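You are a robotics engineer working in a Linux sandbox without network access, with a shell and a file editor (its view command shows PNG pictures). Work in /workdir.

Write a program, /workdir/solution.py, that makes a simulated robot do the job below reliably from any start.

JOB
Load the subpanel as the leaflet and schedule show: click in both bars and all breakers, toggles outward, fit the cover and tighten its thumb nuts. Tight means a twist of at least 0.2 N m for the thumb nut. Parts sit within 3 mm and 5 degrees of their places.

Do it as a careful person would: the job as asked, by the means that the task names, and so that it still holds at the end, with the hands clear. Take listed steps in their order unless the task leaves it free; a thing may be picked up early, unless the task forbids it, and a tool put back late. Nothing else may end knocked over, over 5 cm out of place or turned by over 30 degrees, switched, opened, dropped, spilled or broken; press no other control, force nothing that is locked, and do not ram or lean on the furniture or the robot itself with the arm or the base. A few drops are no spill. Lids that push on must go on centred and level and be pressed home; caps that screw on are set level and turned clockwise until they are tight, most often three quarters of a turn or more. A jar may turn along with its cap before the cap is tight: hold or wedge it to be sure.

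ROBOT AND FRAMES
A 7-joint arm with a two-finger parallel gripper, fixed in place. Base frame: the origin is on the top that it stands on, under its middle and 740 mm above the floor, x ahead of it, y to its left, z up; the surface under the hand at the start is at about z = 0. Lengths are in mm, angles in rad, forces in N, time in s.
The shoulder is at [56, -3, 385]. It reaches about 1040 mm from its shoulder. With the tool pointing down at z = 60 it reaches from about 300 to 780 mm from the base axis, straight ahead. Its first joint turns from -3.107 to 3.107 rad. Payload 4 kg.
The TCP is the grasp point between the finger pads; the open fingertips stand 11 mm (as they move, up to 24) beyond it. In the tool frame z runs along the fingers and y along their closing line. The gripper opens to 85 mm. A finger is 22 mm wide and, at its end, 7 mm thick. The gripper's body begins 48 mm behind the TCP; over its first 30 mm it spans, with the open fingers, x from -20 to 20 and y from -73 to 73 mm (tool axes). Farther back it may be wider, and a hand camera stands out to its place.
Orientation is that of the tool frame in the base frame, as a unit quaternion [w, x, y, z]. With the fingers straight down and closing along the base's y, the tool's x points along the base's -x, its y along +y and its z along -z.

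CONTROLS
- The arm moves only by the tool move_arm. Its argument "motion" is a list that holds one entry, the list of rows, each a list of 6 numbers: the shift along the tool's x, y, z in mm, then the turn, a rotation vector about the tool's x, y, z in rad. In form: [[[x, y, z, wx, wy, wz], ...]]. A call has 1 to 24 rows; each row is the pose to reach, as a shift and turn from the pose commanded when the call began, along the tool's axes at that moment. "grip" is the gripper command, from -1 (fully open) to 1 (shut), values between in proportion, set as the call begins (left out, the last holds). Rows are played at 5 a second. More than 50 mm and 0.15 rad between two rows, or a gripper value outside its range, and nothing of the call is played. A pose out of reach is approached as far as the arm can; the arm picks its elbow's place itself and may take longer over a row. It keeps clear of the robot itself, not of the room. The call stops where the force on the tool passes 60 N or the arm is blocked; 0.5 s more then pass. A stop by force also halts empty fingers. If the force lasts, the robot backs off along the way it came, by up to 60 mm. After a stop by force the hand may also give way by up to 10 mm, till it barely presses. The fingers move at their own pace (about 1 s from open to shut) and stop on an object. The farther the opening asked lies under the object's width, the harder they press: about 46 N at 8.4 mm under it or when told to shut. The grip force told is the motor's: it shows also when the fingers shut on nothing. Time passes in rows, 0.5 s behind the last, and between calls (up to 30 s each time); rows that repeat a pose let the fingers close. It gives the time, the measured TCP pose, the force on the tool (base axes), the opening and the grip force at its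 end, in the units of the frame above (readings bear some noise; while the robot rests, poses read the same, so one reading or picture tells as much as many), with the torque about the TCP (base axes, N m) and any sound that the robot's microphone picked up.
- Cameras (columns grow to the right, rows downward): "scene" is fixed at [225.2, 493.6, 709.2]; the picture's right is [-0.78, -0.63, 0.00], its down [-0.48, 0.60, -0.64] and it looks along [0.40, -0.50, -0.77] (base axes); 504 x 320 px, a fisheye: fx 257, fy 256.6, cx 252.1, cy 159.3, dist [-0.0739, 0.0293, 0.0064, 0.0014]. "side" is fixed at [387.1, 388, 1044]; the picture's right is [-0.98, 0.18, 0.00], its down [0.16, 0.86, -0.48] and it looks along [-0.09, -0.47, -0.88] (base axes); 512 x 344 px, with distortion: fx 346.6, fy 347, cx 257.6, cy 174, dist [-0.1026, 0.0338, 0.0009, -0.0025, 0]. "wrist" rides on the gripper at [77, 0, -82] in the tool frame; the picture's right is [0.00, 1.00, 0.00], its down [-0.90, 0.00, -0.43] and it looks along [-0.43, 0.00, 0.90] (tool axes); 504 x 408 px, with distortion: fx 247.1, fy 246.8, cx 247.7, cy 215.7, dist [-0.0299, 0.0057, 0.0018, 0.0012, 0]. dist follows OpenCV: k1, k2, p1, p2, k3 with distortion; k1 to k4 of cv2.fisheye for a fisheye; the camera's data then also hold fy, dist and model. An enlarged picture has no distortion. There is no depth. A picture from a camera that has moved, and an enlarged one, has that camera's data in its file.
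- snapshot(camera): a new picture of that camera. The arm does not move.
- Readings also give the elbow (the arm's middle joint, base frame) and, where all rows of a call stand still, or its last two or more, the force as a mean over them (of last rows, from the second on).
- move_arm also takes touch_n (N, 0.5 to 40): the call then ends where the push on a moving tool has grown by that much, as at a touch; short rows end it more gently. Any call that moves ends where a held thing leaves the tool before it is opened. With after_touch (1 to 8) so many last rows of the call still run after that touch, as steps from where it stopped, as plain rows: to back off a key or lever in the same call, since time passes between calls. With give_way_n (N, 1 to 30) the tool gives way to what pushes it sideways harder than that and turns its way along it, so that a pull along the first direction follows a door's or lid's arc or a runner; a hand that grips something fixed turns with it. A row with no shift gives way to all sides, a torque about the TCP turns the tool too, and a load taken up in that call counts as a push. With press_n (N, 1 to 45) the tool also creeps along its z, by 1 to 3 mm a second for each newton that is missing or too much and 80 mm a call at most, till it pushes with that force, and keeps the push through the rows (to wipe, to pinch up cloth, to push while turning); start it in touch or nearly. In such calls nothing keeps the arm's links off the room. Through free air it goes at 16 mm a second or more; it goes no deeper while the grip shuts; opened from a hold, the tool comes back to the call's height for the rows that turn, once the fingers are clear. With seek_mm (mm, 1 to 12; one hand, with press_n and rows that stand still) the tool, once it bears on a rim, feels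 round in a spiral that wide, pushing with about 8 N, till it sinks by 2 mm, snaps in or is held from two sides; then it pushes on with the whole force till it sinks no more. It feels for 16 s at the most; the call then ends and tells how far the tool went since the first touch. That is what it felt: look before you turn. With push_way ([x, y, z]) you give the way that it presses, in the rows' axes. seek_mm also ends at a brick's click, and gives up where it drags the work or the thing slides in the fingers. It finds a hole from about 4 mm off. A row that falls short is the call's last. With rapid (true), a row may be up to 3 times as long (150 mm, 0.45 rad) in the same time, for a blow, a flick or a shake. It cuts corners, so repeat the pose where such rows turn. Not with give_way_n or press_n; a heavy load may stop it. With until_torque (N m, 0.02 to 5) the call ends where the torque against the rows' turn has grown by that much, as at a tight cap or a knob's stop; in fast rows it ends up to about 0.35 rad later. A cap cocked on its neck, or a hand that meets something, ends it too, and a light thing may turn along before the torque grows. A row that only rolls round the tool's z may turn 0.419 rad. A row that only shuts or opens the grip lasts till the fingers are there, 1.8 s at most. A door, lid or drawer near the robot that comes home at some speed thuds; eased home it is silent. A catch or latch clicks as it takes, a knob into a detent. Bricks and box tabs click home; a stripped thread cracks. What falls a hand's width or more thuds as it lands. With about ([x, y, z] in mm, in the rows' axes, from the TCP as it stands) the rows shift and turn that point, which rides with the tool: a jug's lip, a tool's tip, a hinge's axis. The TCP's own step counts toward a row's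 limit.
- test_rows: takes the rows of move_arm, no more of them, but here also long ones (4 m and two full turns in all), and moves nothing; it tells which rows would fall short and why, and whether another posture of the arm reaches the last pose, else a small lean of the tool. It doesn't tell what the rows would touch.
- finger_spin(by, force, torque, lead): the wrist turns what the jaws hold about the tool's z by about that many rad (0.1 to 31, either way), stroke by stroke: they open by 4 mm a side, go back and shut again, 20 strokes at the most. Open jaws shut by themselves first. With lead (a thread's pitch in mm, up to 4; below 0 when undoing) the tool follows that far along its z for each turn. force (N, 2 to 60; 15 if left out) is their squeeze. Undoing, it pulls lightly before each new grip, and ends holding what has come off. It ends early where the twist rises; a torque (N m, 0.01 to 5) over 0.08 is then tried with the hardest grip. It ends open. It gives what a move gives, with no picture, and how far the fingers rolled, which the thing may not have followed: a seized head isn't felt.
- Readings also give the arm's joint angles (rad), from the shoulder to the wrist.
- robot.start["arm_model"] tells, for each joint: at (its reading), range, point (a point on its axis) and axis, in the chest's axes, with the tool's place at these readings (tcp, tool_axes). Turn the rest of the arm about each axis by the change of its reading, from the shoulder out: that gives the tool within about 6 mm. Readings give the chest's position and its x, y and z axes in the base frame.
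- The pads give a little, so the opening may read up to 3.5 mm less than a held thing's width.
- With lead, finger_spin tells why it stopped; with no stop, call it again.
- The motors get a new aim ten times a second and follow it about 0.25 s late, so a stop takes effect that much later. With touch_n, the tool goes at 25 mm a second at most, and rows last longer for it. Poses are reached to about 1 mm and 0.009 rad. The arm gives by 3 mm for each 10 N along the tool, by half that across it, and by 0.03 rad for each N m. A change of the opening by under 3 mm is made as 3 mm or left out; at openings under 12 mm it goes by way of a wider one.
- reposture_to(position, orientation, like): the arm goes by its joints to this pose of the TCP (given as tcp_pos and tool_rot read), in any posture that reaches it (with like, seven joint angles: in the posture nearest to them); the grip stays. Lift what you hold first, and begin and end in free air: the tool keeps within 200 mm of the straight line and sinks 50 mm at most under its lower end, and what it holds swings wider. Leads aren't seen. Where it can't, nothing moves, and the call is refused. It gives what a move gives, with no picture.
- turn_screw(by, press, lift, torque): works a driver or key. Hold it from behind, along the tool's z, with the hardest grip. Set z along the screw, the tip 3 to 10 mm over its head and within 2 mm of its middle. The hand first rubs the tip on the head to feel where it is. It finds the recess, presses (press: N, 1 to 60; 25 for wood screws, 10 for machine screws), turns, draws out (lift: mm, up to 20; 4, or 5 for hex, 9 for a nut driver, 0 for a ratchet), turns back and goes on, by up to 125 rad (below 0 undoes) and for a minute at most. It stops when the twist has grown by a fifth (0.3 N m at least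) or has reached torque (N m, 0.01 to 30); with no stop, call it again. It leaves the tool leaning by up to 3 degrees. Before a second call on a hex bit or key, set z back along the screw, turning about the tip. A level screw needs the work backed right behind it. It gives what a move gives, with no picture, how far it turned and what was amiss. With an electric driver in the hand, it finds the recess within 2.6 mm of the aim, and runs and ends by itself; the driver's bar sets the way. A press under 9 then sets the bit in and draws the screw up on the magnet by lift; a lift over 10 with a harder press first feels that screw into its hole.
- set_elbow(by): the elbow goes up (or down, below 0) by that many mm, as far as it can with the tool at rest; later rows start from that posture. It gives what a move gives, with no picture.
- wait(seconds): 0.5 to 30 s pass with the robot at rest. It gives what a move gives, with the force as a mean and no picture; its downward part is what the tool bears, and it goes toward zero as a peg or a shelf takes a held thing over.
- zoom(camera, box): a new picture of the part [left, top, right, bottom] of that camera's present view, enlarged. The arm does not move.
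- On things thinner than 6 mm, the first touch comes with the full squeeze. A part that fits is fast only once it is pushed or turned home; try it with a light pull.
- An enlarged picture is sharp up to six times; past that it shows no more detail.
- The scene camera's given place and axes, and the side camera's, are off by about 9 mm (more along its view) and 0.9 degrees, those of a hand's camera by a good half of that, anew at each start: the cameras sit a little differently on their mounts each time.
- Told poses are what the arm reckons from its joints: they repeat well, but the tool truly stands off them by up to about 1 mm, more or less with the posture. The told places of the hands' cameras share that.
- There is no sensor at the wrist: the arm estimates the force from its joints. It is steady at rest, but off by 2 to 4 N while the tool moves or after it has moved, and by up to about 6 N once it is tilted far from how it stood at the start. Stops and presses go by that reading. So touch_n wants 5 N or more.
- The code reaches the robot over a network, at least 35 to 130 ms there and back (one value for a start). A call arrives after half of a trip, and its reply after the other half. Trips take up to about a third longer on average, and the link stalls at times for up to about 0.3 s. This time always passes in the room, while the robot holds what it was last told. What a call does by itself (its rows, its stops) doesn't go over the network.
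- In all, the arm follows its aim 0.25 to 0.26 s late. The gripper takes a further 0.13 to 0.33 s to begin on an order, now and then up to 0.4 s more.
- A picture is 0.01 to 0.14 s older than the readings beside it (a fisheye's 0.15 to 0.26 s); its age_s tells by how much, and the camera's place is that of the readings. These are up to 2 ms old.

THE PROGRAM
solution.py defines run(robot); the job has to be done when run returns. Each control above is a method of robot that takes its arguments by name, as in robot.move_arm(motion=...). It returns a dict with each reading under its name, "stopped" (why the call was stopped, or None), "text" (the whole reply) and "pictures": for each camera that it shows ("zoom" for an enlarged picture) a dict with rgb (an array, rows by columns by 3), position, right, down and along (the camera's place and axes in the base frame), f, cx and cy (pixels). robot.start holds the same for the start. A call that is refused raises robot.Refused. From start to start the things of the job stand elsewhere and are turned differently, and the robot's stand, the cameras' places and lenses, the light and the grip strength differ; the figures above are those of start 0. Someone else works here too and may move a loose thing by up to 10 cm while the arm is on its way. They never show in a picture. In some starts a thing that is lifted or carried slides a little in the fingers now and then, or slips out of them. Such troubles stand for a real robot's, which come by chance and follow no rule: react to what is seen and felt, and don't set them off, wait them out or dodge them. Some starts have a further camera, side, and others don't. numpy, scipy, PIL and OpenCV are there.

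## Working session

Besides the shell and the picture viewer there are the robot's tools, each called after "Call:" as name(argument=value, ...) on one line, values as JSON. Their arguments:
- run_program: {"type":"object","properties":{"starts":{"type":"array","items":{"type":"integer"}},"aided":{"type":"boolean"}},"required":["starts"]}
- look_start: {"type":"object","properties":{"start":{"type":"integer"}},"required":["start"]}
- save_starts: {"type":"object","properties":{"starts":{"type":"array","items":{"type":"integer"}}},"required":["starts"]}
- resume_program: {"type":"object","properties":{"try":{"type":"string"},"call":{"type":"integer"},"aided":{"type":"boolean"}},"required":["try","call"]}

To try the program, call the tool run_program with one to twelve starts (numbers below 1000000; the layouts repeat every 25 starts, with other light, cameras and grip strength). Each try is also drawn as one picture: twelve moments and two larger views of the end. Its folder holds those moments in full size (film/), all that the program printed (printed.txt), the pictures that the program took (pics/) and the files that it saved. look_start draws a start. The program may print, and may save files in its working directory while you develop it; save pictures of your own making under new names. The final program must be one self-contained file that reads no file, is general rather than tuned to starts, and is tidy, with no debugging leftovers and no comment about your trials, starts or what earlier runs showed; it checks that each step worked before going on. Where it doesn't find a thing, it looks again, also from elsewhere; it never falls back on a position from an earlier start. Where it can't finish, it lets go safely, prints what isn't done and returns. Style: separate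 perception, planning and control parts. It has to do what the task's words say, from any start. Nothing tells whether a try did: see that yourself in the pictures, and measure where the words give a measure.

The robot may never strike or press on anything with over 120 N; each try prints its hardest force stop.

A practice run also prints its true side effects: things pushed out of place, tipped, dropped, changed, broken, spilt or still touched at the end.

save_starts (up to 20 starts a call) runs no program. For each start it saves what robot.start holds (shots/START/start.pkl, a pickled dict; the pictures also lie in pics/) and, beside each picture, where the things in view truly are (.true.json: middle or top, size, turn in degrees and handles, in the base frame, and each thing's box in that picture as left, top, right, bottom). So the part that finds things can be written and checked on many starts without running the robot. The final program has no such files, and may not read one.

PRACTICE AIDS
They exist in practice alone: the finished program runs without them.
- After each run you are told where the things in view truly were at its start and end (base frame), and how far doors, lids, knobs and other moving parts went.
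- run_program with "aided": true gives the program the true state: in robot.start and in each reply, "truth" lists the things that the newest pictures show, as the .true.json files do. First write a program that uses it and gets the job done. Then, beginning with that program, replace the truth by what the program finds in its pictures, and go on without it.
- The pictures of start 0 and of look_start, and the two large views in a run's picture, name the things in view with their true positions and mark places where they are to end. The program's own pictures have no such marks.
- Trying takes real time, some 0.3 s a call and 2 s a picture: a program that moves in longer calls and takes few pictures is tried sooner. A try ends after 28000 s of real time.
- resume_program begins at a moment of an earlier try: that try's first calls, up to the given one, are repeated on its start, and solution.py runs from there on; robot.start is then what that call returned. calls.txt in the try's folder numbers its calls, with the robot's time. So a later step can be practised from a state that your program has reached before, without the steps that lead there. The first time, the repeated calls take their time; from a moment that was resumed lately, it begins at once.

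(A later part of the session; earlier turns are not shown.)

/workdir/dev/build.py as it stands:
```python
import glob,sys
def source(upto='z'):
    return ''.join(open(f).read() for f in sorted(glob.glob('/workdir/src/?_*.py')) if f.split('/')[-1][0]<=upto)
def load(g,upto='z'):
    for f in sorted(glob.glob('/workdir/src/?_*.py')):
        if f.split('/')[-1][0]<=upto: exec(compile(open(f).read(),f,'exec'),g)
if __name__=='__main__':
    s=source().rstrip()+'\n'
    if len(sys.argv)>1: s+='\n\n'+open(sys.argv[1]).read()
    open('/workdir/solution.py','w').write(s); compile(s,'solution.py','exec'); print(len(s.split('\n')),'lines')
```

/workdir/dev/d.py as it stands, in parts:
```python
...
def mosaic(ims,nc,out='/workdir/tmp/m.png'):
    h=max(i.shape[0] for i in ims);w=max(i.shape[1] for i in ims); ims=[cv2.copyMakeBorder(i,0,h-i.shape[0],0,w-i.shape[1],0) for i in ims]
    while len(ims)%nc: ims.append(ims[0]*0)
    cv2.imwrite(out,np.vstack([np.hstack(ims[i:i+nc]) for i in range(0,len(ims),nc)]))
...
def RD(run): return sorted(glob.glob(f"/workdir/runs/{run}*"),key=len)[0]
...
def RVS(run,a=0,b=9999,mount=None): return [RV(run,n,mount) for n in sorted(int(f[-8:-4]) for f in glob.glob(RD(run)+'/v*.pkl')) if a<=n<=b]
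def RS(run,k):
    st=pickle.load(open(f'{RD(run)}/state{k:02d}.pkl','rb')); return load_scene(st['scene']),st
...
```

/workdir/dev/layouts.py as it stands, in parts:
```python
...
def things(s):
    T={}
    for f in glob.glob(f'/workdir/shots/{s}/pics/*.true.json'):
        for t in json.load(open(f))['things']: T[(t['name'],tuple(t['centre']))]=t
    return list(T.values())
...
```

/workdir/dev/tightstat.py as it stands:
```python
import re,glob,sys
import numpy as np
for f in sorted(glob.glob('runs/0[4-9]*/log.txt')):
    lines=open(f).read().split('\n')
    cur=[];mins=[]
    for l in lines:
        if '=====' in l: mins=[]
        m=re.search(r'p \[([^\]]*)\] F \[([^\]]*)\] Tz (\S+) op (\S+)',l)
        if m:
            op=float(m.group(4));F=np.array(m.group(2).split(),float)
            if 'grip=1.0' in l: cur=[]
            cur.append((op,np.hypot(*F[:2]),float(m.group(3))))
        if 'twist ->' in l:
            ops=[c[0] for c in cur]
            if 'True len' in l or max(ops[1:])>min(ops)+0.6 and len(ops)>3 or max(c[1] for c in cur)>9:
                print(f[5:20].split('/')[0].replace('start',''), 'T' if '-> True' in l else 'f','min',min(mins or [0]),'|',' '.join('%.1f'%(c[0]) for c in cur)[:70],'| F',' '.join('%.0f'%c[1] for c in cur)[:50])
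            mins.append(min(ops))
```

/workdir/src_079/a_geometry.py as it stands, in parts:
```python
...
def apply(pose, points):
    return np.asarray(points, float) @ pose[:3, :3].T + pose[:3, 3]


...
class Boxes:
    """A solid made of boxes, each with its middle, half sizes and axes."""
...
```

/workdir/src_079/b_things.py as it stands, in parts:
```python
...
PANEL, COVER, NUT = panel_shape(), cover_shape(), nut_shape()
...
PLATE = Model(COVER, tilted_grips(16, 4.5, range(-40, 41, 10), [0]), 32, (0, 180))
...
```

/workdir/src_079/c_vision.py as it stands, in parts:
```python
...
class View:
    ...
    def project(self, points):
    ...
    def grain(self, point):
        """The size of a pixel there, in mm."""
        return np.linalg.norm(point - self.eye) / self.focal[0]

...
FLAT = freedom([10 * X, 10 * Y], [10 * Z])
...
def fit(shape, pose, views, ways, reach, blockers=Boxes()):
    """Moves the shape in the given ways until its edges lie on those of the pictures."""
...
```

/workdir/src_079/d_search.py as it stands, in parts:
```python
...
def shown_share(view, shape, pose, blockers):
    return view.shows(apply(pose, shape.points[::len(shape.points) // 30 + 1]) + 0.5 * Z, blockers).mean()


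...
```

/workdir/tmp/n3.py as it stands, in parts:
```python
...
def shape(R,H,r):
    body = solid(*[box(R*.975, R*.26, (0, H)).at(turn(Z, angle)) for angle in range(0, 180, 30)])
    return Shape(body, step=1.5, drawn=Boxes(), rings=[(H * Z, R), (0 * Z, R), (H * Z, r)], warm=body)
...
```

Call:
run_program(starts=[488,489,490,491,492,493,494,495,496,497,498,499])

```text
start 488: the program ran to its end; ended at 2100 s after 998 calls; force stops 0; side effects: none; picture: runs/079_start488/film.png
truly, at the start (base frame, mm): subpanel middle [310.0, 250.0, 42.0], turned -90.0 degrees; panel cover middle [270.0, -106.0, 9.0], turned -80.0 degrees; neutral bar middle [457.0, -52.0, 9.0], turned -15.0 degrees; ground bar middle [551.0, -191.0, 7.0], turned 67.0 degrees; dryer breaker middle [492.0, 504.0, 25.0], turned 88.0 degrees; fifteen amp breaker middle [339.0, 714.0, 12.0], turned 28.0 degrees; ground fault breaker middle [97.0, 398.0, 12.0], turned 85.0 degrees; fifteen amp breaker middle [281.0, 595.0, 12.0], turned 138.0 degrees; fifteen amp breaker middle [463.0, 685.0, 12.0], turned -26.0 degrees; ground fault breaker middle [438.0, 598.0, 12.0], turned -177.0 degrees; twenty amp breaker middle [281.0, 499.0, 12.0], turned 111.0 degrees; arc fault breaker middle [123.0, 510.0, 12.0], turned 14.0 degrees; twenty amp breaker middle [71.0, 655.0, 12.0], turned -123.0 degrees; range breaker middle [206.0, 678.0, 25.0], turned -61.0 degrees; arc fault breaker middle [482.0, 404.0, 12.0], turned 74.0 degrees; twenty amp breaker middle [291.0, 427.0, 34.0], turned 180.0 degrees
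truly, at the end (base frame, mm): subpanel middle [309.0, 250.0, 42.0], turned -90.0 degrees; panel cover middle [309.0, 250.0, 75.0], turned -90.0 degrees; neutral bar middle [308.0, 363.0, 47.0], turned -90.0 degrees; ground bar middle [309.0, 137.0, 47.0], turned 90.0 degrees; dryer breaker middle [372.0, 292.0, 48.0], turned -90.0 degrees; fifteen amp breaker middle [283.0, 291.0, 48.0], turned -90.0 degrees; ground fault breaker middle [309.0, 291.0, 48.0], turned -90.0 degrees; fifteen amp breaker middle [334.0, 291.0, 48.0], turned -89.0 degrees; fifteen amp breaker middle [258.0, 291.0, 48.0], turned -90.0 degrees; ground fault breaker middle [233.0, 291.0, 48.0], turned -90.0 degrees; twenty amp breaker middle [385.0, 209.0, 48.0], turned -90.0 degrees; arc fault breaker middle [360.0, 209.0, 48.0], turned -90.0 degrees; twenty amp breaker middle [334.0, 208.0, 48.0], turned -90.0 degrees; range breaker middle [296.0, 208.0, 48.0], turned -90.0 degrees; arc fault breaker middle [258.0, 208.0, 48.0], turned -90.0 degrees; twenty amp breaker middle [233.0, 208.0, 48.0], turned -90.0 degrees
dryer breaker, left column, place 1: it slipped out of the fingers; trying again
ground fault breaker, left column, place 3: it is no longer where it was; trying
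15 A breaker, left column, place 4: it slipped out of the fingers; trying again
ground fault breaker, left column, place 6: it slipped out of the fingers; tryin
arc fault breaker, right column, place 2: the arm was held up on its way: out of
step 16 t=2100 real=2799

start 489: the program ran to its end; ended at 2022 s after 989 calls; force stops 0; side effects: none; picture: runs/079_start489/film.png
truly, at the start (base frame, mm): subpanel middle [286.0, 243.0, 42.0], turned -92.0 degrees; panel cover middle [302.0, -109.0, 9.0], turned -96.0 degrees; neutral bar middle [496.0, 74.0, 7.0], turned 178.0 degrees; ground bar middle [631.0, -155.0, 7.0], turned -56.0 degrees; dryer breaker middle [326.0, 768.0, 25.0], turned -83.0 degrees; fifteen amp breaker middle [271.0, 660.0, 12.0], turned -173.0 degrees; ground fault breaker middle [147.0, 479.0, 12.0], turned 24.0 degrees; fifteen amp breaker middle [336.0, 579.0, 34.0], turned -92.0 degrees; fifteen amp breaker middle [235.0, 568.0, 12.0], turned -41.0 degrees; ground fault breaker middle [504.0, 555.0, 12.0], turned 134.0 degrees; twenty amp breaker middle [127.0, 722.0, 12.0], turned -128.0 degrees; arc fault breaker middle [432.0, 696.0, 12.0], turned -18.0 degrees; twenty amp breaker middle [36.0, 415.0, 12.0], turned -88.0 degrees; range breaker middle [101.0, 582.0, 25.0], turned -173.0 degrees; arc fault breaker middle [400.0, 515.0, 12.0], turned -136.0 degrees; twenty amp breaker middle [319.0, 448.0, 34.0], turned -69.0 degrees
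truly, at the end (base frame, mm): subpanel middle [285.0, 244.0, 42.0], turned -93.0 degrees; panel cover middle [285.0, 243.0, 75.0], turned -92.0 degrees; neutral bar middle [290.0, 356.0, 47.0], turned 87.0 degrees; ground bar middle [280.0, 131.0, 47.0], turned -93.0 degrees; dryer breaker middle [351.0, 282.0, 48.0], turned -92.0 degrees; fifteen amp breaker middle [237.0, 287.0, 48.0], turned -93.0 degrees; ground fault breaker middle [287.0, 285.0, 48.0], turned -93.0 degrees; fifteen amp breaker middle [313.0, 284.0, 48.0], turned -93.0 degrees; fifteen amp breaker middle [262.0, 286.0, 48.0], turned -93.0 degrees; ground fault breaker middle [211.0, 288.0, 48.0], turned -93.0 degrees; twenty amp breaker middle [309.0, 201.0, 48.0], turned -92.0 degrees; arc fault breaker middle [233.0, 204.0, 48.0], turned -93.0 degrees; twenty amp breaker middle [360.0, 199.0, 48.0], turned -92.0 degrees; range breaker middle [271.0, 203.0, 48.0], turned -93.0 degrees; arc fault breaker middle [334.0, 200.0, 48.0], turned -93.0 degrees; twenty amp breaker middle [207.0, 205.0, 48.0], turned -93.0 degrees
ground fault breaker, left column, place 6: it is no longer where it was; trying
step 16 t=2022 real=2569

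start 490: the program ran to its end; ended at 2020 s after 975 calls; force stops 0; side effects: none; picture: runs/079_start490/film.png
truly, at the start (base frame, mm): subpanel middle [349.0, -72.0, 42.0], turned -133.0 degrees; panel cover middle [95.0, -316.0, 9.0], turned -124.0 degrees; neutral bar middle [360.0, -570.0, 7.0], turned 142.0 degrees; ground bar middle [303.0, -450.0, 7.0], turned -30.0 degrees; dryer breaker middle [271.0, 267.0, 25.0], turned -162.0 degrees; fifteen amp breaker middle [534.0, 252.0, 34.0], turned 137.0 degrees; ground fault breaker middle [522.0, 64.0, 12.0], turned 46.0 degrees; fifteen amp breaker middle [703.0, 106.0, 12.0], turned 117.0 degrees; fifteen amp breaker middle [637.0, 274.0, 34.0], turned -144.0 degrees; ground fault breaker middle [461.0, 362.0, 12.0], turned -107.0 degrees; twenty amp breaker middle [782.0, 50.0, 12.0], turned 50.0 degrees; arc fault breaker middle [444.0, 164.0, 12.0], turned 15.0 degrees; twenty amp breaker middle [783.0, 214.0, 12.0], turned -109.0 degrees; range breaker middle [639.0, 175.0, 34.0], turned -124.0 degrees; arc fault breaker middle [590.0, -89.0, 12.0], turned 59.0 degrees; twenty amp breaker middle [656.0, 9.0, 12.0], turned -22.0 degrees
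truly, at the end (base frame, mm): subpanel middle [349.0, -72.0, 42.0], turned -133.0 degrees; panel cover middle [350.0, -73.0, 75.0], turned -133.0 degrees; neutral bar middle [426.0, 11.0, 47.0], turned -133.0 degrees; ground bar middle [273.0, -155.0, 47.0], turned 47.0 degrees; dryer breaker middle [424.0, -85.0, 48.0], turned -133.0 degrees; fifteen amp breaker middle [340.0, -7.0, 48.0], turned -133.0 degrees; ground fault breaker middle [378.0, -42.0, 48.0], turned -133.0 degrees; fifteen amp breaker middle [396.0, -59.0, 48.0], turned -133.0 degrees; fifteen amp breaker middle [359.0, -25.0, 48.0], turned -133.0 degrees; ground fault breaker middle [322.0, 10.0, 48.0], turned -133.0 degrees; twenty amp breaker middle [340.0, -120.0, 48.0], turned -133.0 degrees; arc fault breaker middle [284.0, -68.0, 48.0], turned -133.0 degrees; twenty amp breaker middle [265.0, -51.0, 48.0], turned -132.0 degrees; range breaker middle [312.0, -94.0, 48.0], turned -133.0 degrees; arc fault breaker middle [359.0, -137.0, 48.0], turned -133.0 degrees; twenty amp breaker middle [377.0, -155.0, 48.0], turned -132.0 degrees
15 A breaker, left column, place 2: it does not go in; trying again
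20 A breaker, right column, place 3: it slipped out of the fingers; trying again
step 16 t=2020 real=2559

start 491: the program ran to its end; ended at 1943 s after 977 calls; force stops 0; side effects: none; picture: runs/079_start491/film.png
truly, at the start (base frame, mm): subpanel middle [310.0, 200.0, 42.0], turned -90.0 degrees; panel cover middle [297.0, -149.0, 9.0], turned -97.0 degrees; neutral bar middle [479.0, 136.0, 7.0], turned 165.0 degrees; ground bar middle [576.0, -276.0, 7.0], turned 61.0 degrees; dryer breaker middle [371.0, 658.0, 25.0], turned -175.0 degrees; fifteen amp breaker middle [461.0, 539.0, 12.0], turned 74.0 degrees; ground fault breaker middle [150.0, 497.0, 12.0], turned 138.0 degrees; fifteen amp breaker middle [357.0, 520.0, 12.0], turned 172.0 degrees; fifteen amp breaker middle [150.0, 718.0, 12.0], turned -140.0 degrees; ground fault breaker middle [489.0, 417.0, 12.0], turned 119.0 degrees; twenty amp breaker middle [289.0, 642.0, 34.0], turned -74.0 degrees; arc fault breaker middle [252.0, 510.0, 12.0], turned -166.0 degrees; twenty amp breaker middle [374.0, 404.0, 12.0], turned -46.0 degrees; range breaker middle [489.0, 689.0, 25.0], turned 96.0 degrees; arc fault breaker middle [231.0, 391.0, 12.0], turned -49.0 degrees; twenty amp breaker middle [39.0, 468.0, 12.0], turned -111.0 degrees
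truly, at the end (base frame, mm): subpanel middle [311.0, 201.0, 42.0], turned -90.0 degrees; panel cover middle [312.0, 200.0, 75.0], turned -90.0 degrees; neutral bar middle [311.0, 314.0, 47.0], turned 90.0 degrees; ground bar middle [310.0, 88.0, 47.0], turned -90.0 degrees; dryer breaker middle [375.0, 242.0, 48.0], turned -90.0 degrees; fifteen amp breaker middle [260.0, 243.0, 48.0], turned -90.0 degrees; ground fault breaker middle [235.0, 243.0, 48.0], turned -90.0 degrees; fifteen amp breaker middle [286.0, 242.0, 48.0], turned -90.0 degrees; fifteen amp breaker middle [336.0, 242.0, 48.0], turned -90.0 degrees; ground fault breaker middle [311.0, 242.0, 48.0], turned -90.0 degrees; twenty amp breaker middle [387.0, 159.0, 48.0], turned -90.0 degrees; arc fault breaker middle [361.0, 159.0, 48.0], turned -90.0 degrees; twenty amp breaker middle [336.0, 159.0, 48.0], turned -90.0 degrees; range breaker middle [298.0, 159.0, 48.0], turned -90.0 degrees; arc fault breaker middle [260.0, 160.0, 48.0], turned -90.0 degrees; twenty amp breaker middle [234.0, 160.0, 48.0], turned -90.0 degrees
ground fault breaker, left column, place 3: the fingers did not close on it as t
step 16 t=1943 real=2489

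start 492: the program ran to its end; ended at 2688 s after 1316 calls; force stops 0; side effects: none; picture: runs/079_start492/film.png
truly, at the start (base frame, mm): subpanel middle [310.0, 250.0, 42.0], turned -90.0 degrees; panel cover middle [303.0, -123.0, 9.0], turned -86.0 degrees; neutral bar middle [581.0, -48.0, 7.0], turned 118.0 degrees; ground bar middle [566.0, -249.0, 7.0], turned -93.0 degrees; dryer breaker middle [452.0, 542.0, 25.0], turned -137.0 degrees; fifteen amp breaker middle [214.0, 489.0, 12.0], turned -85.0 degrees; ground fault breaker middle [491.0, 292.0, 12.0], turned 77.0 degrees; fifteen amp breaker middle [124.0, 552.0, 12.0], turned -83.0 degrees; fifteen amp breaker middle [281.0, 753.0, 12.0], turned 26.0 degrees; ground fault breaker middle [293.0, 484.0, 34.0], turned -104.0 degrees; twenty amp breaker middle [462.0, 707.0, 12.0], turned -81.0 degrees; arc fault breaker middle [124.0, 675.0, 12.0], turned 12.0 degrees; twenty amp breaker middle [342.0, 584.0, 12.0], turned 88.0 degrees; range breaker middle [236.0, 614.0, 25.0], turned 36.0 degrees; arc fault breaker middle [113.0, 448.0, 12.0], turned 157.0 degrees; twenty amp breaker middle [357.0, 476.0, 34.0], turned -87.0 degrees
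truly, at the end (base frame, mm): subpanel middle [310.0, 250.0, 42.0], turned -90.0 degrees; panel cover middle [311.0, 249.0, 75.0], turned -90.0 degrees; neutral bar middle [310.0, 363.0, 47.0], turned -90.0 degrees; ground bar middle [310.0, 137.0, 47.0], turned 90.0 degrees; dryer breaker middle [374.0, 291.0, 48.0], turned -90.0 degrees; fifteen amp breaker middle [285.0, 291.0, 48.0], turned -90.0 degrees; ground fault breaker middle [234.0, 291.0, 48.0], turned -90.0 degrees; fifteen amp breaker middle [336.0, 291.0, 48.0], turned -90.0 degrees; fifteen amp breaker middle [259.0, 291.0, 48.0], turned -90.0 degrees; ground fault breaker middle [310.0, 291.0, 48.0], turned -90.0 degrees; twenty amp breaker middle [336.0, 208.0, 48.0], turned -90.0 degrees; arc fault breaker middle [361.0, 208.0, 48.0], turned -90.0 degrees; twenty amp breaker middle [386.0, 208.0, 48.0], turned -90.0 degrees; range breaker middle [298.0, 208.0, 48.0], turned -90.0 degrees; arc fault breaker middle [259.0, 208.0, 48.0], turned -90.0 degrees; twenty amp breaker middle [234.0, 208.0, 48.0], turned -90.0 degrees
neutral bar, left holder: it slipped out of the fingers; trying again
neutral bar, left holder: it slipped out of the fingers; trying again
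neutral bar, left holder: it slipped out of the fingers; trying again
neutral bar, left holder: it does not lie as was thought; trying again
neutral bar, left holder: it does not lie as was thought; trying again
15 A breaker, left column, place 4: it slipped out of the fingers; trying again
15 A breaker, left column, place 4: it is no longer where it was; trying again
15 A breaker, left column, place 4: it is no longer where it was; trying again
thumb nut, front stud: it slipped out of the fingers; trying again
step 16 t=2688 real=3380

start 493: the program ran to its end; ended at 2192 s after 1089 calls; force stops 0; side effects: none; picture: runs/079_start493/film.png
truly, at the start (base frame, mm): subpanel middle [310.0, 250.0, 42.0], turned -90.0 degrees; panel cover middle [282.0, -80.0, 9.0], turned -100.0 degrees; neutral bar middle [488.0, 65.0, 7.0], turned -173.0 degrees; ground bar middle [558.0, -253.0, 7.0], turned -116.0 degrees; dryer breaker middle [486.0, 782.0, 25.0], turned 150.0 degrees; fifteen amp breaker middle [255.0, 602.0, 34.0], turned 68.0 degrees; ground fault breaker middle [339.0, 671.0, 12.0], turned -72.0 degrees; fifteen amp breaker middle [210.0, 691.0, 12.0], turned 136.0 degrees; fifteen amp breaker middle [31.0, 662.0, 12.0], turned -80.0 degrees; ground fault breaker middle [241.0, 475.0, 12.0], turned 13.0 degrees; twenty amp breaker middle [360.0, 577.0, 12.0], turned -140.0 degrees; arc fault breaker middle [104.0, 517.0, 12.0], turned 105.0 degrees; twenty amp breaker middle [492.0, 567.0, 12.0], turned 123.0 degrees; range breaker middle [330.0, 793.0, 25.0], turned -164.0 degrees; arc fault breaker middle [30.0, 297.0, 12.0], turned -5.0 degrees; twenty amp breaker middle [401.0, 452.0, 12.0], turned 31.0 degrees
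truly, at the end (base frame, mm): subpanel middle [310.0, 251.0, 42.0], turned -90.0 degrees; panel cover middle [310.0, 251.0, 75.0], turned -90.0 degrees; neutral bar middle [309.0, 364.0, 47.0], turned -90.0 degrees; ground bar middle [310.0, 138.0, 47.0], turned 90.0 degrees; dryer breaker middle [373.0, 293.0, 48.0], turned -90.0 degrees; fifteen amp breaker middle [335.0, 293.0, 48.0], turned -90.0 degrees; ground fault breaker middle [233.0, 292.0, 48.0], turned -90.0 degrees; fifteen amp breaker middle [259.0, 292.0, 48.0], turned -90.0 degrees; fifteen amp breaker middle [284.0, 293.0, 48.0], turned -89.0 degrees; ground fault breaker middle [310.0, 293.0, 48.0], turned -90.0 degrees; twenty amp breaker middle [386.0, 210.0, 48.0], turned -90.0 degrees; arc fault breaker middle [259.0, 209.0, 48.0], turned -90.0 degrees; twenty amp breaker middle [335.0, 210.0, 48.0], turned -90.0 degrees; range breaker middle [297.0, 210.0, 48.0], turned -90.0 degrees; arc fault breaker middle [361.0, 210.0, 48.0], turned -90.0 degrees; twenty amp breaker middle [234.0, 209.0, 48.0], turned -90.0 degrees
range breaker, right column, place 4: it slipped out of the fingers; trying agai
range breaker, right column, place 4: it is no longer where it was; trying again
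range breaker, right column, place 4: it is no longer where it was; trying again
step 16 t=2192 real=2791

start 494: the program ran to its end; ended at 2026 s after 974 calls; force stops 0; side effects: none; picture: runs/079_start494/film.png
truly, at the start (base frame, mm): subpanel middle [298.0, 41.0, 42.0], turned -93.0 degrees; panel cover middle [280.0, -297.0, 9.0], turned -82.0 degrees; neutral bar middle [473.0, -67.0, 7.0], turned 12.0 degrees; ground bar middle [577.0, -303.0, 7.0], turned -19.0 degrees; dryer breaker middle [471.0, 332.0, 25.0], turned -179.0 degrees; fifteen amp breaker middle [182.0, 586.0, 12.0], turned -84.0 degrees; ground fault breaker middle [231.0, 273.0, 34.0], turned -96.0 degrees; fifteen amp breaker middle [149.0, 479.0, 12.0], turned -147.0 degrees; fifteen amp breaker middle [374.0, 242.0, 12.0], turned -154.0 degrees; ground fault breaker middle [101.0, 357.0, 12.0], turned 16.0 degrees; twenty amp breaker middle [499.0, 420.0, 12.0], turned 156.0 degrees; arc fault breaker middle [263.0, 422.0, 34.0], turned -86.0 degrees; twenty amp breaker middle [353.0, 432.0, 12.0], turned -96.0 degrees; range breaker middle [456.0, 537.0, 25.0], turned -179.0 degrees; arc fault breaker middle [159.0, 259.0, 12.0], turned -178.0 degrees; twenty amp breaker middle [318.0, 315.0, 12.0], turned 170.0 degrees
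truly, at the end (base frame, mm): subpanel middle [298.0, 42.0, 42.0], turned -93.0 degrees; panel cover middle [299.0, 42.0, 75.0], turned -93.0 degrees; neutral bar middle [304.0, 155.0, 47.0], turned 87.0 degrees; ground bar middle [292.0, -71.0, 47.0], turned -93.0 degrees; dryer breaker middle [364.0, 80.0, 48.0], turned -93.0 degrees; fifteen amp breaker middle [275.0, 85.0, 48.0], turned -93.0 degrees; ground fault breaker middle [224.0, 87.0, 48.0], turned -93.0 degrees; fifteen amp breaker middle [326.0, 82.0, 48.0], turned -93.0 degrees; fifteen amp breaker middle [250.0, 86.0, 48.0], turned -93.0 degrees; ground fault breaker middle [301.0, 83.0, 48.0], turned -93.0 degrees; twenty amp breaker middle [321.0, -1.0, 48.0], turned -93.0 degrees; arc fault breaker middle [245.0, 3.0, 48.0], turned -93.0 degrees; twenty amp breaker middle [220.0, 5.0, 48.0], turned -93.0 degrees; range breaker middle [283.0, 1.0, 48.0], turned -93.0 degrees; arc fault breaker middle [347.0, -2.0, 48.0], turned -93.0 degrees; twenty amp breaker middle [372.0, -4.0, 48.0], turned -93.0 degrees
ground bar, right holder: it is no longer where it was; trying again
range breaker, right column, place 4: the fingers met something; trying again
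step 16 t=2026 real=2513

start 495: the program ran to its end; ended at 1969 s after 1019 calls; force stops 0; side effects: none; picture: runs/079_start495/film.png
truly, at the start (base frame, mm): subpanel middle [289.0, 141.0, 42.0], turned -89.0 degrees; panel cover middle [291.0, -202.0, 9.0], turned -75.0 degrees; neutral bar middle [477.0, -42.0, 9.0], turned -1.0 degrees; ground bar middle [546.0, -127.0, 7.0], turned 173.0 degrees; dryer breaker middle [368.0, 394.0, 25.0], turned -37.0 degrees; fifteen amp breaker middle [206.0, 661.0, 12.0], turned 15.0 degrees; ground fault breaker middle [495.0, 456.0, 12.0], turned -109.0 degrees; fifteen amp breaker middle [242.0, 608.0, 12.0], turned -131.0 degrees; fifteen amp breaker middle [121.0, 350.0, 12.0], turned -96.0 degrees; ground fault breaker middle [484.0, 119.0, 12.0], turned 134.0 degrees; twenty amp breaker middle [267.0, 471.0, 12.0], turned 104.0 degrees; arc fault breaker middle [158.0, 475.0, 12.0], turned -69.0 degrees; twenty amp breaker middle [499.0, 622.0, 12.0], turned 84.0 degrees; range breaker middle [370.0, 553.0, 34.0], turned -81.0 degrees; arc fault breaker middle [233.0, 353.0, 12.0], turned 56.0 degrees; twenty amp breaker middle [372.0, 673.0, 12.0], turned -118.0 degrees
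truly, at the end (base frame, mm): subpanel middle [289.0, 142.0, 42.0], turned -89.0 degrees; panel cover middle [289.0, 142.0, 75.0], turned -89.0 degrees; neutral bar middle [286.0, 255.0, 47.0], turned 91.0 degrees; ground bar middle [291.0, 29.0, 47.0], turned -89.0 degrees; dryer breaker middle [351.0, 185.0, 48.0], turned -89.0 degrees; fifteen amp breaker middle [313.0, 184.0, 48.0], turned -89.0 degrees; ground fault breaker middle [288.0, 183.0, 48.0], turned -89.0 degrees; fifteen amp breaker middle [237.0, 182.0, 48.0], turned -89.0 degrees; fifteen amp breaker middle [262.0, 183.0, 48.0], turned -89.0 degrees; ground fault breaker middle [212.0, 182.0, 48.0], turned -89.0 degrees; twenty amp breaker middle [366.0, 102.0, 48.0], turned -89.0 degrees; arc fault breaker middle [239.0, 99.0, 48.0], turned -89.0 degrees; twenty amp breaker middle [315.0, 101.0, 48.0], turned -89.0 degrees; range breaker middle [277.0, 100.0, 48.0], turned -89.0 degrees; arc fault breaker middle [340.0, 102.0, 48.0], turned -89.0 degrees; twenty amp breaker middle [213.0, 99.0, 48.0], turned -89.0 degrees
dryer breaker, left column, place 1: the fingers met something; trying again
15 A breaker, left column, place 2: it is no longer where it was; trying again
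step 16 t=1969 real=2609

start 496: the program ran to its end; ended at 2302 s after 1090 calls; force stops 0; side effects: none; picture: runs/079_start496/film.png
truly, at the start (base frame, mm): subpanel middle [310.0, 150.0, 42.0], turned -90.0 degrees; panel cover middle [236.0, -241.0, 9.0], turned 88.0 degrees; neutral bar middle [288.0, -52.0, 7.0], turned -80.0 degrees; ground bar middle [486.0, -209.0, 7.0], turned -15.0 degrees; dryer breaker middle [464.0, 510.0, 25.0], turned -15.0 degrees; fifteen amp breaker middle [74.0, 343.0, 12.0], turned -28.0 degrees; ground fault breaker middle [204.0, 364.0, 34.0], turned -97.0 degrees; fifteen amp breaker middle [231.0, 579.0, 12.0], turned 53.0 degrees; fifteen amp breaker middle [327.0, 592.0, 12.0], turned 32.0 degrees; ground fault breaker middle [477.0, 142.0, 12.0], turned -101.0 degrees; twenty amp breaker middle [110.0, 576.0, 12.0], turned 50.0 degrees; arc fault breaker middle [397.0, 428.0, 12.0], turned 37.0 degrees; twenty amp breaker middle [302.0, 467.0, 12.0], turned -71.0 degrees; range breaker middle [461.0, 648.0, 25.0], turned 171.0 degrees; arc fault breaker middle [270.0, 357.0, 34.0], turned -115.0 degrees; twenty amp breaker middle [403.0, 348.0, 12.0], turned -156.0 degrees
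truly, at the end (base frame, mm): subpanel middle [310.0, 148.0, 42.0], turned -90.0 degrees; panel cover middle [312.0, 148.0, 75.0], turned 90.0 degrees; neutral bar middle [310.0, 261.0, 47.0], turned -90.0 degrees; ground bar middle [310.0, 35.0, 47.0], turned -90.0 degrees; dryer breaker middle [374.0, 190.0, 48.0], turned -90.0 degrees; fifteen amp breaker middle [260.0, 190.0, 48.0], turned -90.0 degrees; ground fault breaker middle [234.0, 190.0, 48.0], turned -90.0 degrees; fifteen amp breaker middle [285.0, 190.0, 48.0], turned -90.0 degrees; fifteen amp breaker middle [336.0, 190.0, 48.0], turned -90.0 degrees; ground fault breaker middle [310.0, 190.0, 48.0], turned -90.0 degrees; twenty amp breaker middle [387.0, 107.0, 48.0], turned -90.0 degrees; arc fault breaker middle [361.0, 107.0, 48.0], turned -90.0 degrees; twenty amp breaker middle [336.0, 107.0, 48.0], turned -90.0 degrees; range breaker middle [298.0, 107.0, 48.0], turned -90.0 degrees; arc fault breaker middle [260.0, 107.0, 48.0], turned -90.0 degrees; twenty amp breaker middle [234.0, 107.0, 48.0], turned -90.0 degrees
step 16 t=2302 real=2757

start 497: the program ran to its end; ended at 2055 s after 1045 calls; force stops 0; side effects: none; picture: runs/079_start497/film.png
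truly, at the start (base frame, mm): subpanel middle [292.0, 195.0, 42.0], turned -88.0 degrees; panel cover middle [274.0, -157.0, 9.0], turned -85.0 degrees; neutral bar middle [504.0, -47.0, 9.0], turned 5.0 degrees; ground bar middle [500.0, -338.0, 7.0], turned 128.0 degrees; dryer breaker middle [411.0, 509.0, 25.0], turned -2.0 degrees; fifteen amp breaker middle [41.0, 659.0, 12.0], turned 24.0 degrees; ground fault breaker middle [64.0, 310.0, 12.0], turned -9.0 degrees; fifteen amp breaker middle [382.0, 378.0, 34.0], turned 11.0 degrees; fifteen amp breaker middle [372.0, 424.0, 12.0], turned -5.0 degrees; ground fault breaker middle [103.0, 455.0, 12.0], turned 171.0 degrees; twenty amp breaker middle [277.0, 431.0, 12.0], turned -172.0 degrees; arc fault breaker middle [153.0, 622.0, 12.0], turned 85.0 degrees; twenty amp breaker middle [368.0, 630.0, 34.0], turned -94.0 degrees; range breaker middle [448.0, 657.0, 25.0], turned 108.0 degrees; arc fault breaker middle [256.0, 553.0, 12.0], turned -54.0 degrees; twenty amp breaker middle [269.0, 746.0, 12.0], turned -176.0 degrees
truly, at the end (base frame, mm): subpanel middle [292.0, 196.0, 42.0], turned -88.0 degrees; panel cover middle [291.0, 196.0, 75.0], turned -88.0 degrees; neutral bar middle [288.0, 308.0, 47.0], turned 92.0 degrees; ground bar middle [295.0, 83.0, 47.0], turned 92.0 degrees; dryer breaker middle [354.0, 239.0, 48.0], turned -88.0 degrees; fifteen amp breaker middle [316.0, 238.0, 48.0], turned -88.0 degrees; ground fault breaker middle [214.0, 235.0, 48.0], turned -88.0 degrees; fifteen amp breaker middle [240.0, 235.0, 48.0], turned -89.0 degrees; fifteen amp breaker middle [265.0, 236.0, 48.0], turned -88.0 degrees; ground fault breaker middle [291.0, 237.0, 48.0], turned -88.0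 degrees; twenty amp breaker middle [319.0, 155.0, 48.0], turned -88.0 degrees; arc fault breaker middle [344.0, 156.0, 48.0], turned -88.0 degrees; twenty amp breaker middle [369.0, 156.0, 48.0], turned -88.0 degrees; range breaker middle [280.0, 154.0, 48.0], turned -88.0 degrees; arc fault breaker middle [242.0, 152.0, 48.0], turned -88.0 degrees; twenty amp breaker middle [217.0, 152.0, 48.0], turned -88.0 degrees
ground fault breaker, left column, place 3: it is no longer where it was; trying
15 A breaker, left column, place 4: it slipped out of the fingers; trying again
ground fault breaker, left column, place 6: it slipped out of the fingers; tryin
arc fault breaker, right column, place 5: it slipped out of the fingers; trying 
20 A breaker, right column, place 6: it slipped out of the fingers; trying again
step 16 t=2055 real=2657

start 498: the program ran to its end; ended at 2402 s after 1210 calls; force stops 0; side effects: none; picture: runs/079_start498/film.png
truly, at the start (base frame, mm): subpanel middle [291.0, 192.0, 42.0], turned -89.0 degrees; panel cover middle [300.0, -147.0, 9.0], turned -86.0 degrees; neutral bar middle [599.0, -80.0, 7.0], turned -98.0 degrees; ground bar middle [504.0, -289.0, 7.0], turned 45.0 degrees; dryer breaker middle [439.0, 535.0, 25.0], turned -44.0 degrees; fifteen amp breaker middle [58.0, 473.0, 12.0], turned 45.0 degrees; ground fault breaker middle [184.0, 412.0, 12.0], turned 115.0 degrees; fifteen amp breaker middle [383.0, 410.0, 12.0], turned -94.0 degrees; fifteen amp breaker middle [284.0, 398.0, 12.0], turned -24.0 degrees; ground fault breaker middle [506.0, 493.0, 12.0], turned 151.0 degrees; twenty amp breaker middle [288.0, 556.0, 12.0], turned 158.0 degrees; arc fault breaker middle [467.0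, 399.0, 12.0], turned 140.0 degrees; twenty amp breaker middle [499.0, 666.0, 12.0], turned -129.0 degrees; range breaker middle [171.0, 734.0, 25.0], turned 26.0 degrees; arc fault breaker middle [307.0, 665.0, 12.0], turned 97.0 degrees; twenty amp breaker middle [103.0, 606.0, 12.0], turned 160.0 degrees
truly, at the end (base frame, mm): subpanel middle [290.0, 193.0, 42.0], turned -88.0 degrees; panel cover middle [290.0, 193.0, 75.0], turned -88.0 degrees; neutral bar middle [286.0, 306.0, 47.0], turned -88.0 degrees; ground bar middle [294.0, 80.0, 47.0], turned 92.0 degrees; dryer breaker middle [352.0, 237.0, 48.0], turned -87.0 degrees; fifteen amp breaker middle [263.0, 234.0, 48.0], turned -88.0 degrees; ground fault breaker middle [288.0, 235.0, 48.0], turned -88.0 degrees; fifteen amp breaker middle [238.0, 233.0, 48.0], turned -88.0 degrees; fifteen amp breaker middle [314.0, 236.0, 48.0], turned -88.0 degrees; ground fault breaker middle [212.0, 232.0, 48.0], turned -88.0 degrees; twenty amp breaker middle [368.0, 155.0, 48.0], turned -88.0 degrees; arc fault breaker middle [342.0, 154.0, 48.0], turned -88.0 degrees; twenty amp breaker middle [215.0, 149.0, 48.0], turned -88.0 degrees; range breaker middle [279.0, 151.0, 48.0], turned -88.0 degrees; arc fault breaker middle [241.0, 150.0, 48.0], turned -87.0 degrees; twenty amp breaker middle [317.0, 153.0, 48.0], turned -88.0 degrees
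ground bar, right holder: it slipped out of the fingers; trying again
dryer breaker, left column, place 1: it is no longer where it was; trying again
20 A breaker, right column, place 1: it slipped out of the fingers; trying again
20 A breaker, right column, place 1: it slipped out of the fingers; trying again
range breaker, right column, place 4: it slipped out of the fingers; trying agai
arc fault breaker, right column, place 5: it slipped out of the fingers; trying 
20 A breaker, right column, place 6: it slipped out of the fingers; trying again
step 16 t=2402 real=2931

start 499: the program ran to its end; ended at 1887 s after 946 calls; force stops 0; side effects: none; picture: runs/079_start499/film.png
truly, at the start (base frame, mm): subpanel middle [275.0, 141.0, 42.0], turned -87.0 degrees; panel cover middle [234.0, -202.0, 9.0], turned -91.0 degrees; neutral bar middle [487.0, -148.0, 9.0], turned 8.0 degrees; ground bar middle [539.0, -273.0, 7.0], turned -120.0 degrees; dryer breaker middle [382.0, 390.0, 25.0], turned 96.0 degrees; fifteen amp breaker middle [289.0, 386.0, 12.0], turned -123.0 degrees; ground fault breaker middle [186.0, 383.0, 12.0], turned -141.0 degrees; fifteen amp breaker middle [307.0, 664.0, 12.0], turned 27.0 degrees; fifteen amp breaker middle [136.0, 648.0, 12.0], turned -176.0 degrees; ground fault breaker middle [510.0, 581.0, 12.0], turned -105.0 degrees; twenty amp breaker middle [267.0, 541.0, 12.0], turned -26.0 degrees; arc fault breaker middle [382.0, 505.0, 12.0], turned 111.0 degrees; twenty amp breaker middle [128.0, 574.0, 12.0], turned 12.0 degrees; range breaker middle [480.0, 367.0, 25.0], turned 6.0 degrees; arc fault breaker middle [60.0, 442.0, 12.0], turned -146.0 degrees; twenty amp breaker middle [481.0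, 226.0, 12.0], turned 67.0 degrees
truly, at the end (base frame, mm): subpanel middle [275.0, 141.0, 42.0], turned -87.0 degrees; panel cover middle [276.0, 142.0, 75.0], turned -87.0 degrees; neutral bar middle [270.0, 254.0, 47.0], turned 93.0 degrees; ground bar middle [281.0, 29.0, 47.0], turned 92.0 degrees; dryer breaker middle [337.0, 186.0, 48.0], turned -88.0 degrees; fifteen amp breaker middle [223.0, 181.0, 48.0], turned -88.0 degrees; ground fault breaker middle [197.0, 180.0, 48.0], turned -87.0 degrees; fifteen amp breaker middle [299.0, 184.0, 48.0], turned -87.0 degrees; fifteen amp breaker middle [248.0, 182.0, 48.0], turned -87.0 degrees; ground fault breaker middle [274.0, 183.0, 48.0], turned -87.0 degrees; twenty amp breaker middle [303.0, 101.0, 48.0], turned -87.0 degrees; arc fault breaker middle [328.0, 102.0, 48.0], turned -87.0 degrees; twenty amp breaker middle [201.0, 97.0, 48.0], turned -88.0 degrees; range breaker middle [265.0, 99.0, 48.0], turned -87.0 degrees; arc fault breaker middle [227.0, 98.0, 48.0], turned -87.0 degrees; twenty amp breaker middle [353.0, 103.0, 48.0], turned -87.0 degrees
20 A breaker, right column, place 1: the fingers met something; trying again
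step 16 t=1887 real=2384
```

```bash
cd /workdir; python - <<'E'
import sys; sys.path.insert(0,'dev')
from layouts import things
for s in range(25):
    t={x['name']:x for x in things(s)}
    print(s, round((t['panel cover']['yaw']-t['subpanel']['yaw']+180)%360-180), end='; ')
E
echo; grep -n "PLATE = " -A4 src/b_things.py; grep -n "def cover_shape" -A14 src/b_things.py; python dev/anom.py 079 | cut -c1-170 | head -60; python dev/tightstat.py 079 2>&1 | tail -30 | cut -c1-170
```

```text
0 -27; 1 -25; 2 0; 3 1; 4 1; 5 1; 6 -3; 7 -1; 8 -2; 9 3; 10 -7; 11 -12; 12 174; 13 10; 14 -4; 15 9; 16 -7; 17 4; 18 -10; 19 11; 20 14; 21 178; 22 3; 23 3; 24 -4; 
274:PLATE = Model(COVER, tilted_grips(16, 4.5, range(-40, 41, 10), [0]), 32, (0, 180))
275-KNOB = Model(NUT, nut_grips(), 42, range(0, 360, 30), (SAME,), (ON_SIDE[0],), (SAME, OVER, *ON_SIDE, *ON_END),
276-             (NUT_OVER,))
277-BREAKERS, BARS = (ONE_POLE, TWO_POLE), (LONG, SHORT)
278-MODELS = (PLATE, *BREAKERS, *BARS, KNOB)
113:def cover_shape():
114-    plate = solid(mirrored(box((64.1, 145), 125, (0, 2)), X), mirrored(box(64.1, (91, 125), (0, 2)), Y),
115-                  box(19.1, 91, (0, 2)))
116-    holes = [(np.array([0, side * STUD, 2.0]), 3.9) for side in (-1, 1)]
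117-    return Shape(plate + box(8, 66, (2, 18)), step=8, rings=holes, drawn=plate)
118-
119-
120-def breaker_shape(poles):
121-    """Origin under its middle; the toggle sits toward +x, which is to face outward."""
122-    half = poles * PITCH / 2 - 0.3
123-    feet = [box(38, (y - 11, y + 11), (0, 5.4)) for y in PITCH * (np.arange(poles) - (poles - 1) / 2)]
124-    body = solid(box(38, half, (5.4, 44)), box(21, half, (44, 58)), box((1.2, 13.9), half - 4.3, (58, 68)), *feet)
125-    return Shape(body, step=4, bevel=0.35)
126-
127-
079_start488 | 0:seek | 2:it slipped out of@212 | 3:seek | 3:45N | 4:it is no longer@336 | 5:it slipped out of@391 | 7:it slipped out of@487 | 9:the arm was held@580
079_start489 | 1:seek | 7:it is no longer@451 | 11:tour@631 | 11:45N
079_start490 | 0:seek | 2:45N | 3:it does not go@303 | 7:pop@457 | 7:seek | 10:it slipped out of@557 | 11:45N | 13:pop@725 | 13:seek | 15:seek
079_start491 | 4:the fingers did not@290 | 5:seek
079_start492 | 0:it slipped out of@86 | 0:it slipped out of@105 | 0:it slipped out of@162 | 0:it does not lie@198 | 0:it does not lie@204 | 5:it slipped out of@491 | 5:it
079_start493 | 1:seek | 4:seek | 5:seek | 9:seek | 11:it slipped out of@639 | 11:it is no longer@691 | 11:it is no longer@718
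079_start494 | 0:seek | 1:it is no longer@160 | 1:seek | 2:45N | 11:the fingers met something@625
079_start495 | 2:the fingers met something@172 | 3:it is no longer@224 | 11:45N
079_start496 | 0:tour@91 | 1:seek | 12:tour@699 | 12:tour@748
079_start497 | 4:it is no longer@255 | 5:it slipped out of@307 | 7:it slipped out of@419 | 11:45N | 12:it slipped out of@661 | 13:it slipped out of@723
079_start498 | 1:it slipped out of@200 | 2:it is no longer@298 | 2:seek | 8:it slipped out of@601 | 8:it slipped out of@618 | 11:it slipped out of@760 | 11:45N | 12:it sl
079_start499 | 8:the fingers met something@437
077_485 T min 24.8 | 24.8 24.8 25.2 25.2 25.5 26.5 | F 1 1 2 3 1 1
077_486 T min 24.8 | 24.8 24.8 25.1 25.1 25.7 26.5 | F 3 1 2 1 3 0
077_486 T min 24.8 | 24.8 24.8 25.1 25.7 26.5 | F 1 1 2 3 5
077_487 T min 24.8 | 24.8 24.8 25.2 25.2 25.6 26.4 | F 3 1 3 2 3 3
077_487 T min 24.8 | 24.8 24.8 25.2 25.6 26.4 | F 6 3 3 3 8
079_488 T min 24.9 | 25.5 24.9 25.5 26.3 | F 0 2 3 0
079_488 T min 24.9 | 24.9 24.9 25.2 25.2 26.0 | F 1 1 1 1 0
079_489 T min 24.8 | 24.8 24.8 24.8 25.2 25.2 25.5 26.5 | F 2 1 0 1 1 1 1
079_489 T min 24.8 | 24.8 24.8 24.8 25.2 25.2 25.2 25.8 26.9 | F 0 1 3 3 1 1 1 3
079_490 T min 24.8 | 25.6 24.8 25.3 25.3 25.6 26.4 | F 2 3 5 3 3 1
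079_490 T min 24.8 | 24.8 24.8 25.3 25.3 25.9 26.9 | F 3 3 3 2 4 1
079_491 T min 24.8 | 24.8 24.8 25.2 25.2 25.6 26.5 | F 1 2 2 2 0 1
079_491 T min 24.8 | 25.6 25.2 25.6 26.5 | F 1 1 0 2
079_492 T min 24.8 | 24.8 24.8 24.8 24.8 25.1 25.1 25.7 26.4 | F 2 1 2 1 2 1 1 0
079_492 T min 24.8 | 25.7 24.8 25.1 25.1 25.7 26.4 | F 2 1 2 1 4 2
079_493 f min 0 | 26.2 26.2 26.2 26.2 26.2 26.2 26.2 25.9 25.9 25.9 24.8 | F 1 2 4 2 1 3 3 2 2 2 1
079_493 T min 24.8 | 25.5 25.2 25.2 25.9 26.9 | F 2 1 1 1 1
079_493 T min 24.8 | 24.8 24.8 25.2 25.2 25.5 26.2 | F 2 2 2 2 1 2
079_494 T min 24.7 | 25.2 24.7 25.2 25.2 25.2 25.7 26.4 | F 2 1 1 1 1 2 3
079_494 T min 24.7 | 24.7 24.7 24.7 25.2 25.2 25.7 25.9 26.9 | F 1 1 1 2 2 1 2 4
079_495 T min 24.9 | 26.4 26.0 26.0 26.0 26.0 26.4 26.8 | F 2 4 4 2 2 2 2
079_495 T min 24.9 | 26.0 25.3 25.5 26.0 | F 1 2 2 4
079_496 T min 24.8 | 25.6 24.8 25.6 26.5 | F 1 1 1 0
079_496 T min 24.8 | 24.8 24.8 25.2 25.2 25.6 26.5 | F 3 2 1 4 3 2
079_497 T min 25.2 | 25.9 25.6 25.6 25.9 26.8 | F 4 1 2 3 2
079_497 T min 24.8 | 25.6 25.2 25.2 25.6 26.4 | F 3 3 2 3 2
079_498 T min 24.8 | 24.8 24.8 24.8 25.2 25.2 25.5 26.5 | F 3 3 1 2 3 2 2
079_498 T min 24.8 | 25.5 24.8 25.2 25.2 26.0 | F 2 3 4 3 2
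079_499 T min 24.8 | 24.8 24.8 25.1 25.1 25.9 26.7 | F 3 2 3 3 2 3
079_499 T min 24.8 | 25.7 25.1 25.1 25.7 26.5 | F 3 3 3 3 4
```

View /workdir/runs/079_start496/film.png

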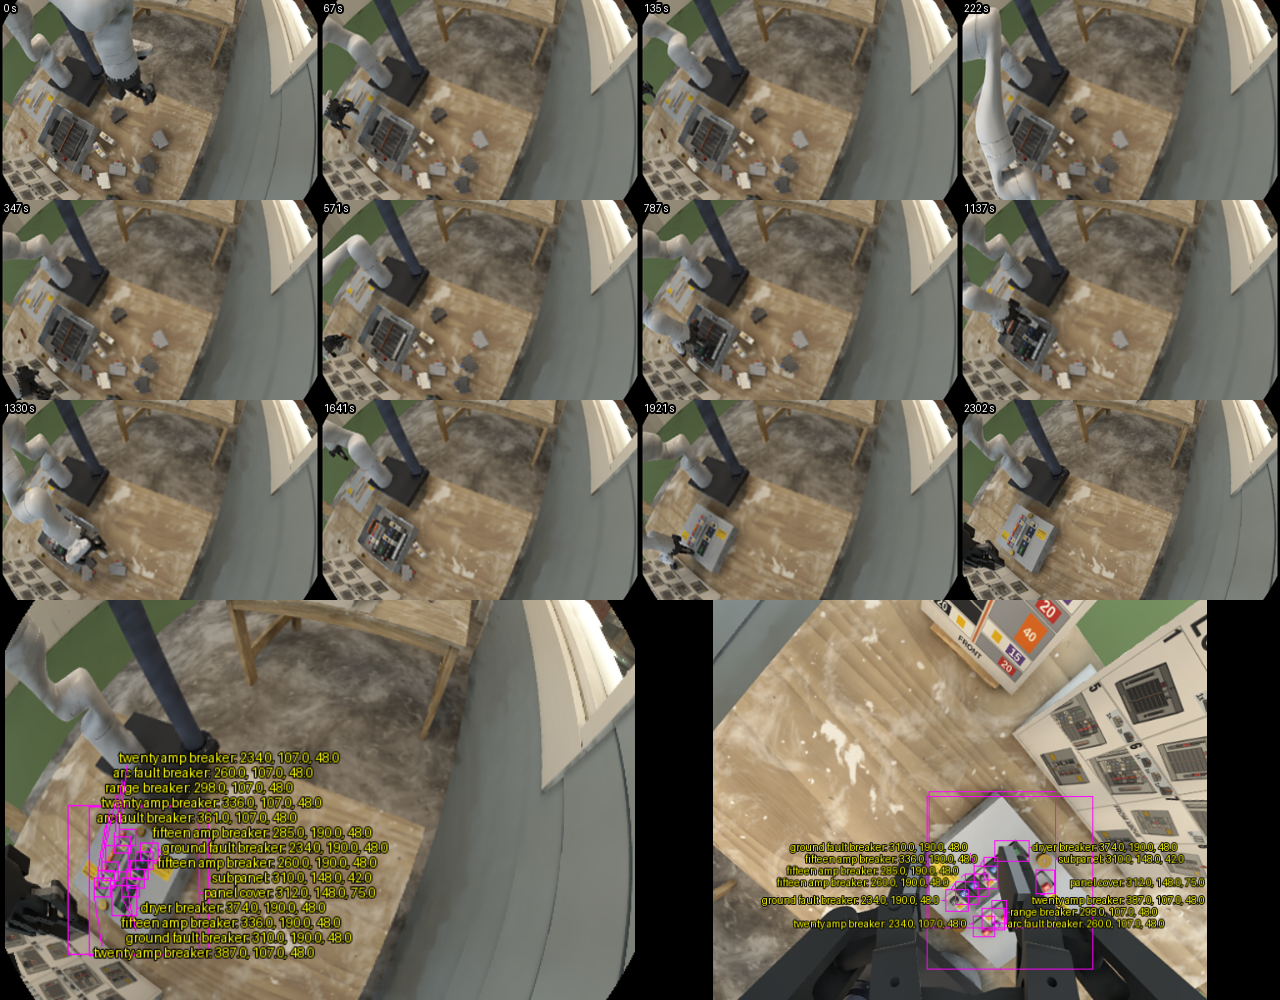

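```bash
cd /workdir; cat > tmp/a.py <<'E'
import sys; sys.path.insert(0,'/workdir/dev')
from d import *
ims=[]
for run in ('079_start496','079_start499'):
    sc,st=RS(run,14)
    cover=[p for p in sc.loose if p.model is PLATE][0]
    n0=[int(l.split()[0]) for l in open(RD(run)+'/log.txt') if 'fill ===== 14' in l][0]
    vs=RVS(run,n0,n0+8)
    g=np.stack(np.meshgrid(np.arange(-150,150,.5),np.arange(130,-130,-.5),2.0),-1)[:,:,0]
    v=max(vs,key=lambda v:shown_share(v,COVER,cover.pose,Boxes())**4/v.grain(cover.middle))
    pose=fit(COVER,cover.pose,[v],FLAT,5).pose
    px=v.project(apply(pose,g.reshape(-1,3))).reshape(*g.shape[:2],2).astype(np.float32)
    im=cv2.remap(v.rgb[:,:,::-1].copy(),px[...,0],px[...,1],cv2.INTER_CUBIC)
    ims+=[im,im[::-1,::-1].copy()]
mosaic(ims,2)
E
python tmp/a.py
```

```text
(no output)
```

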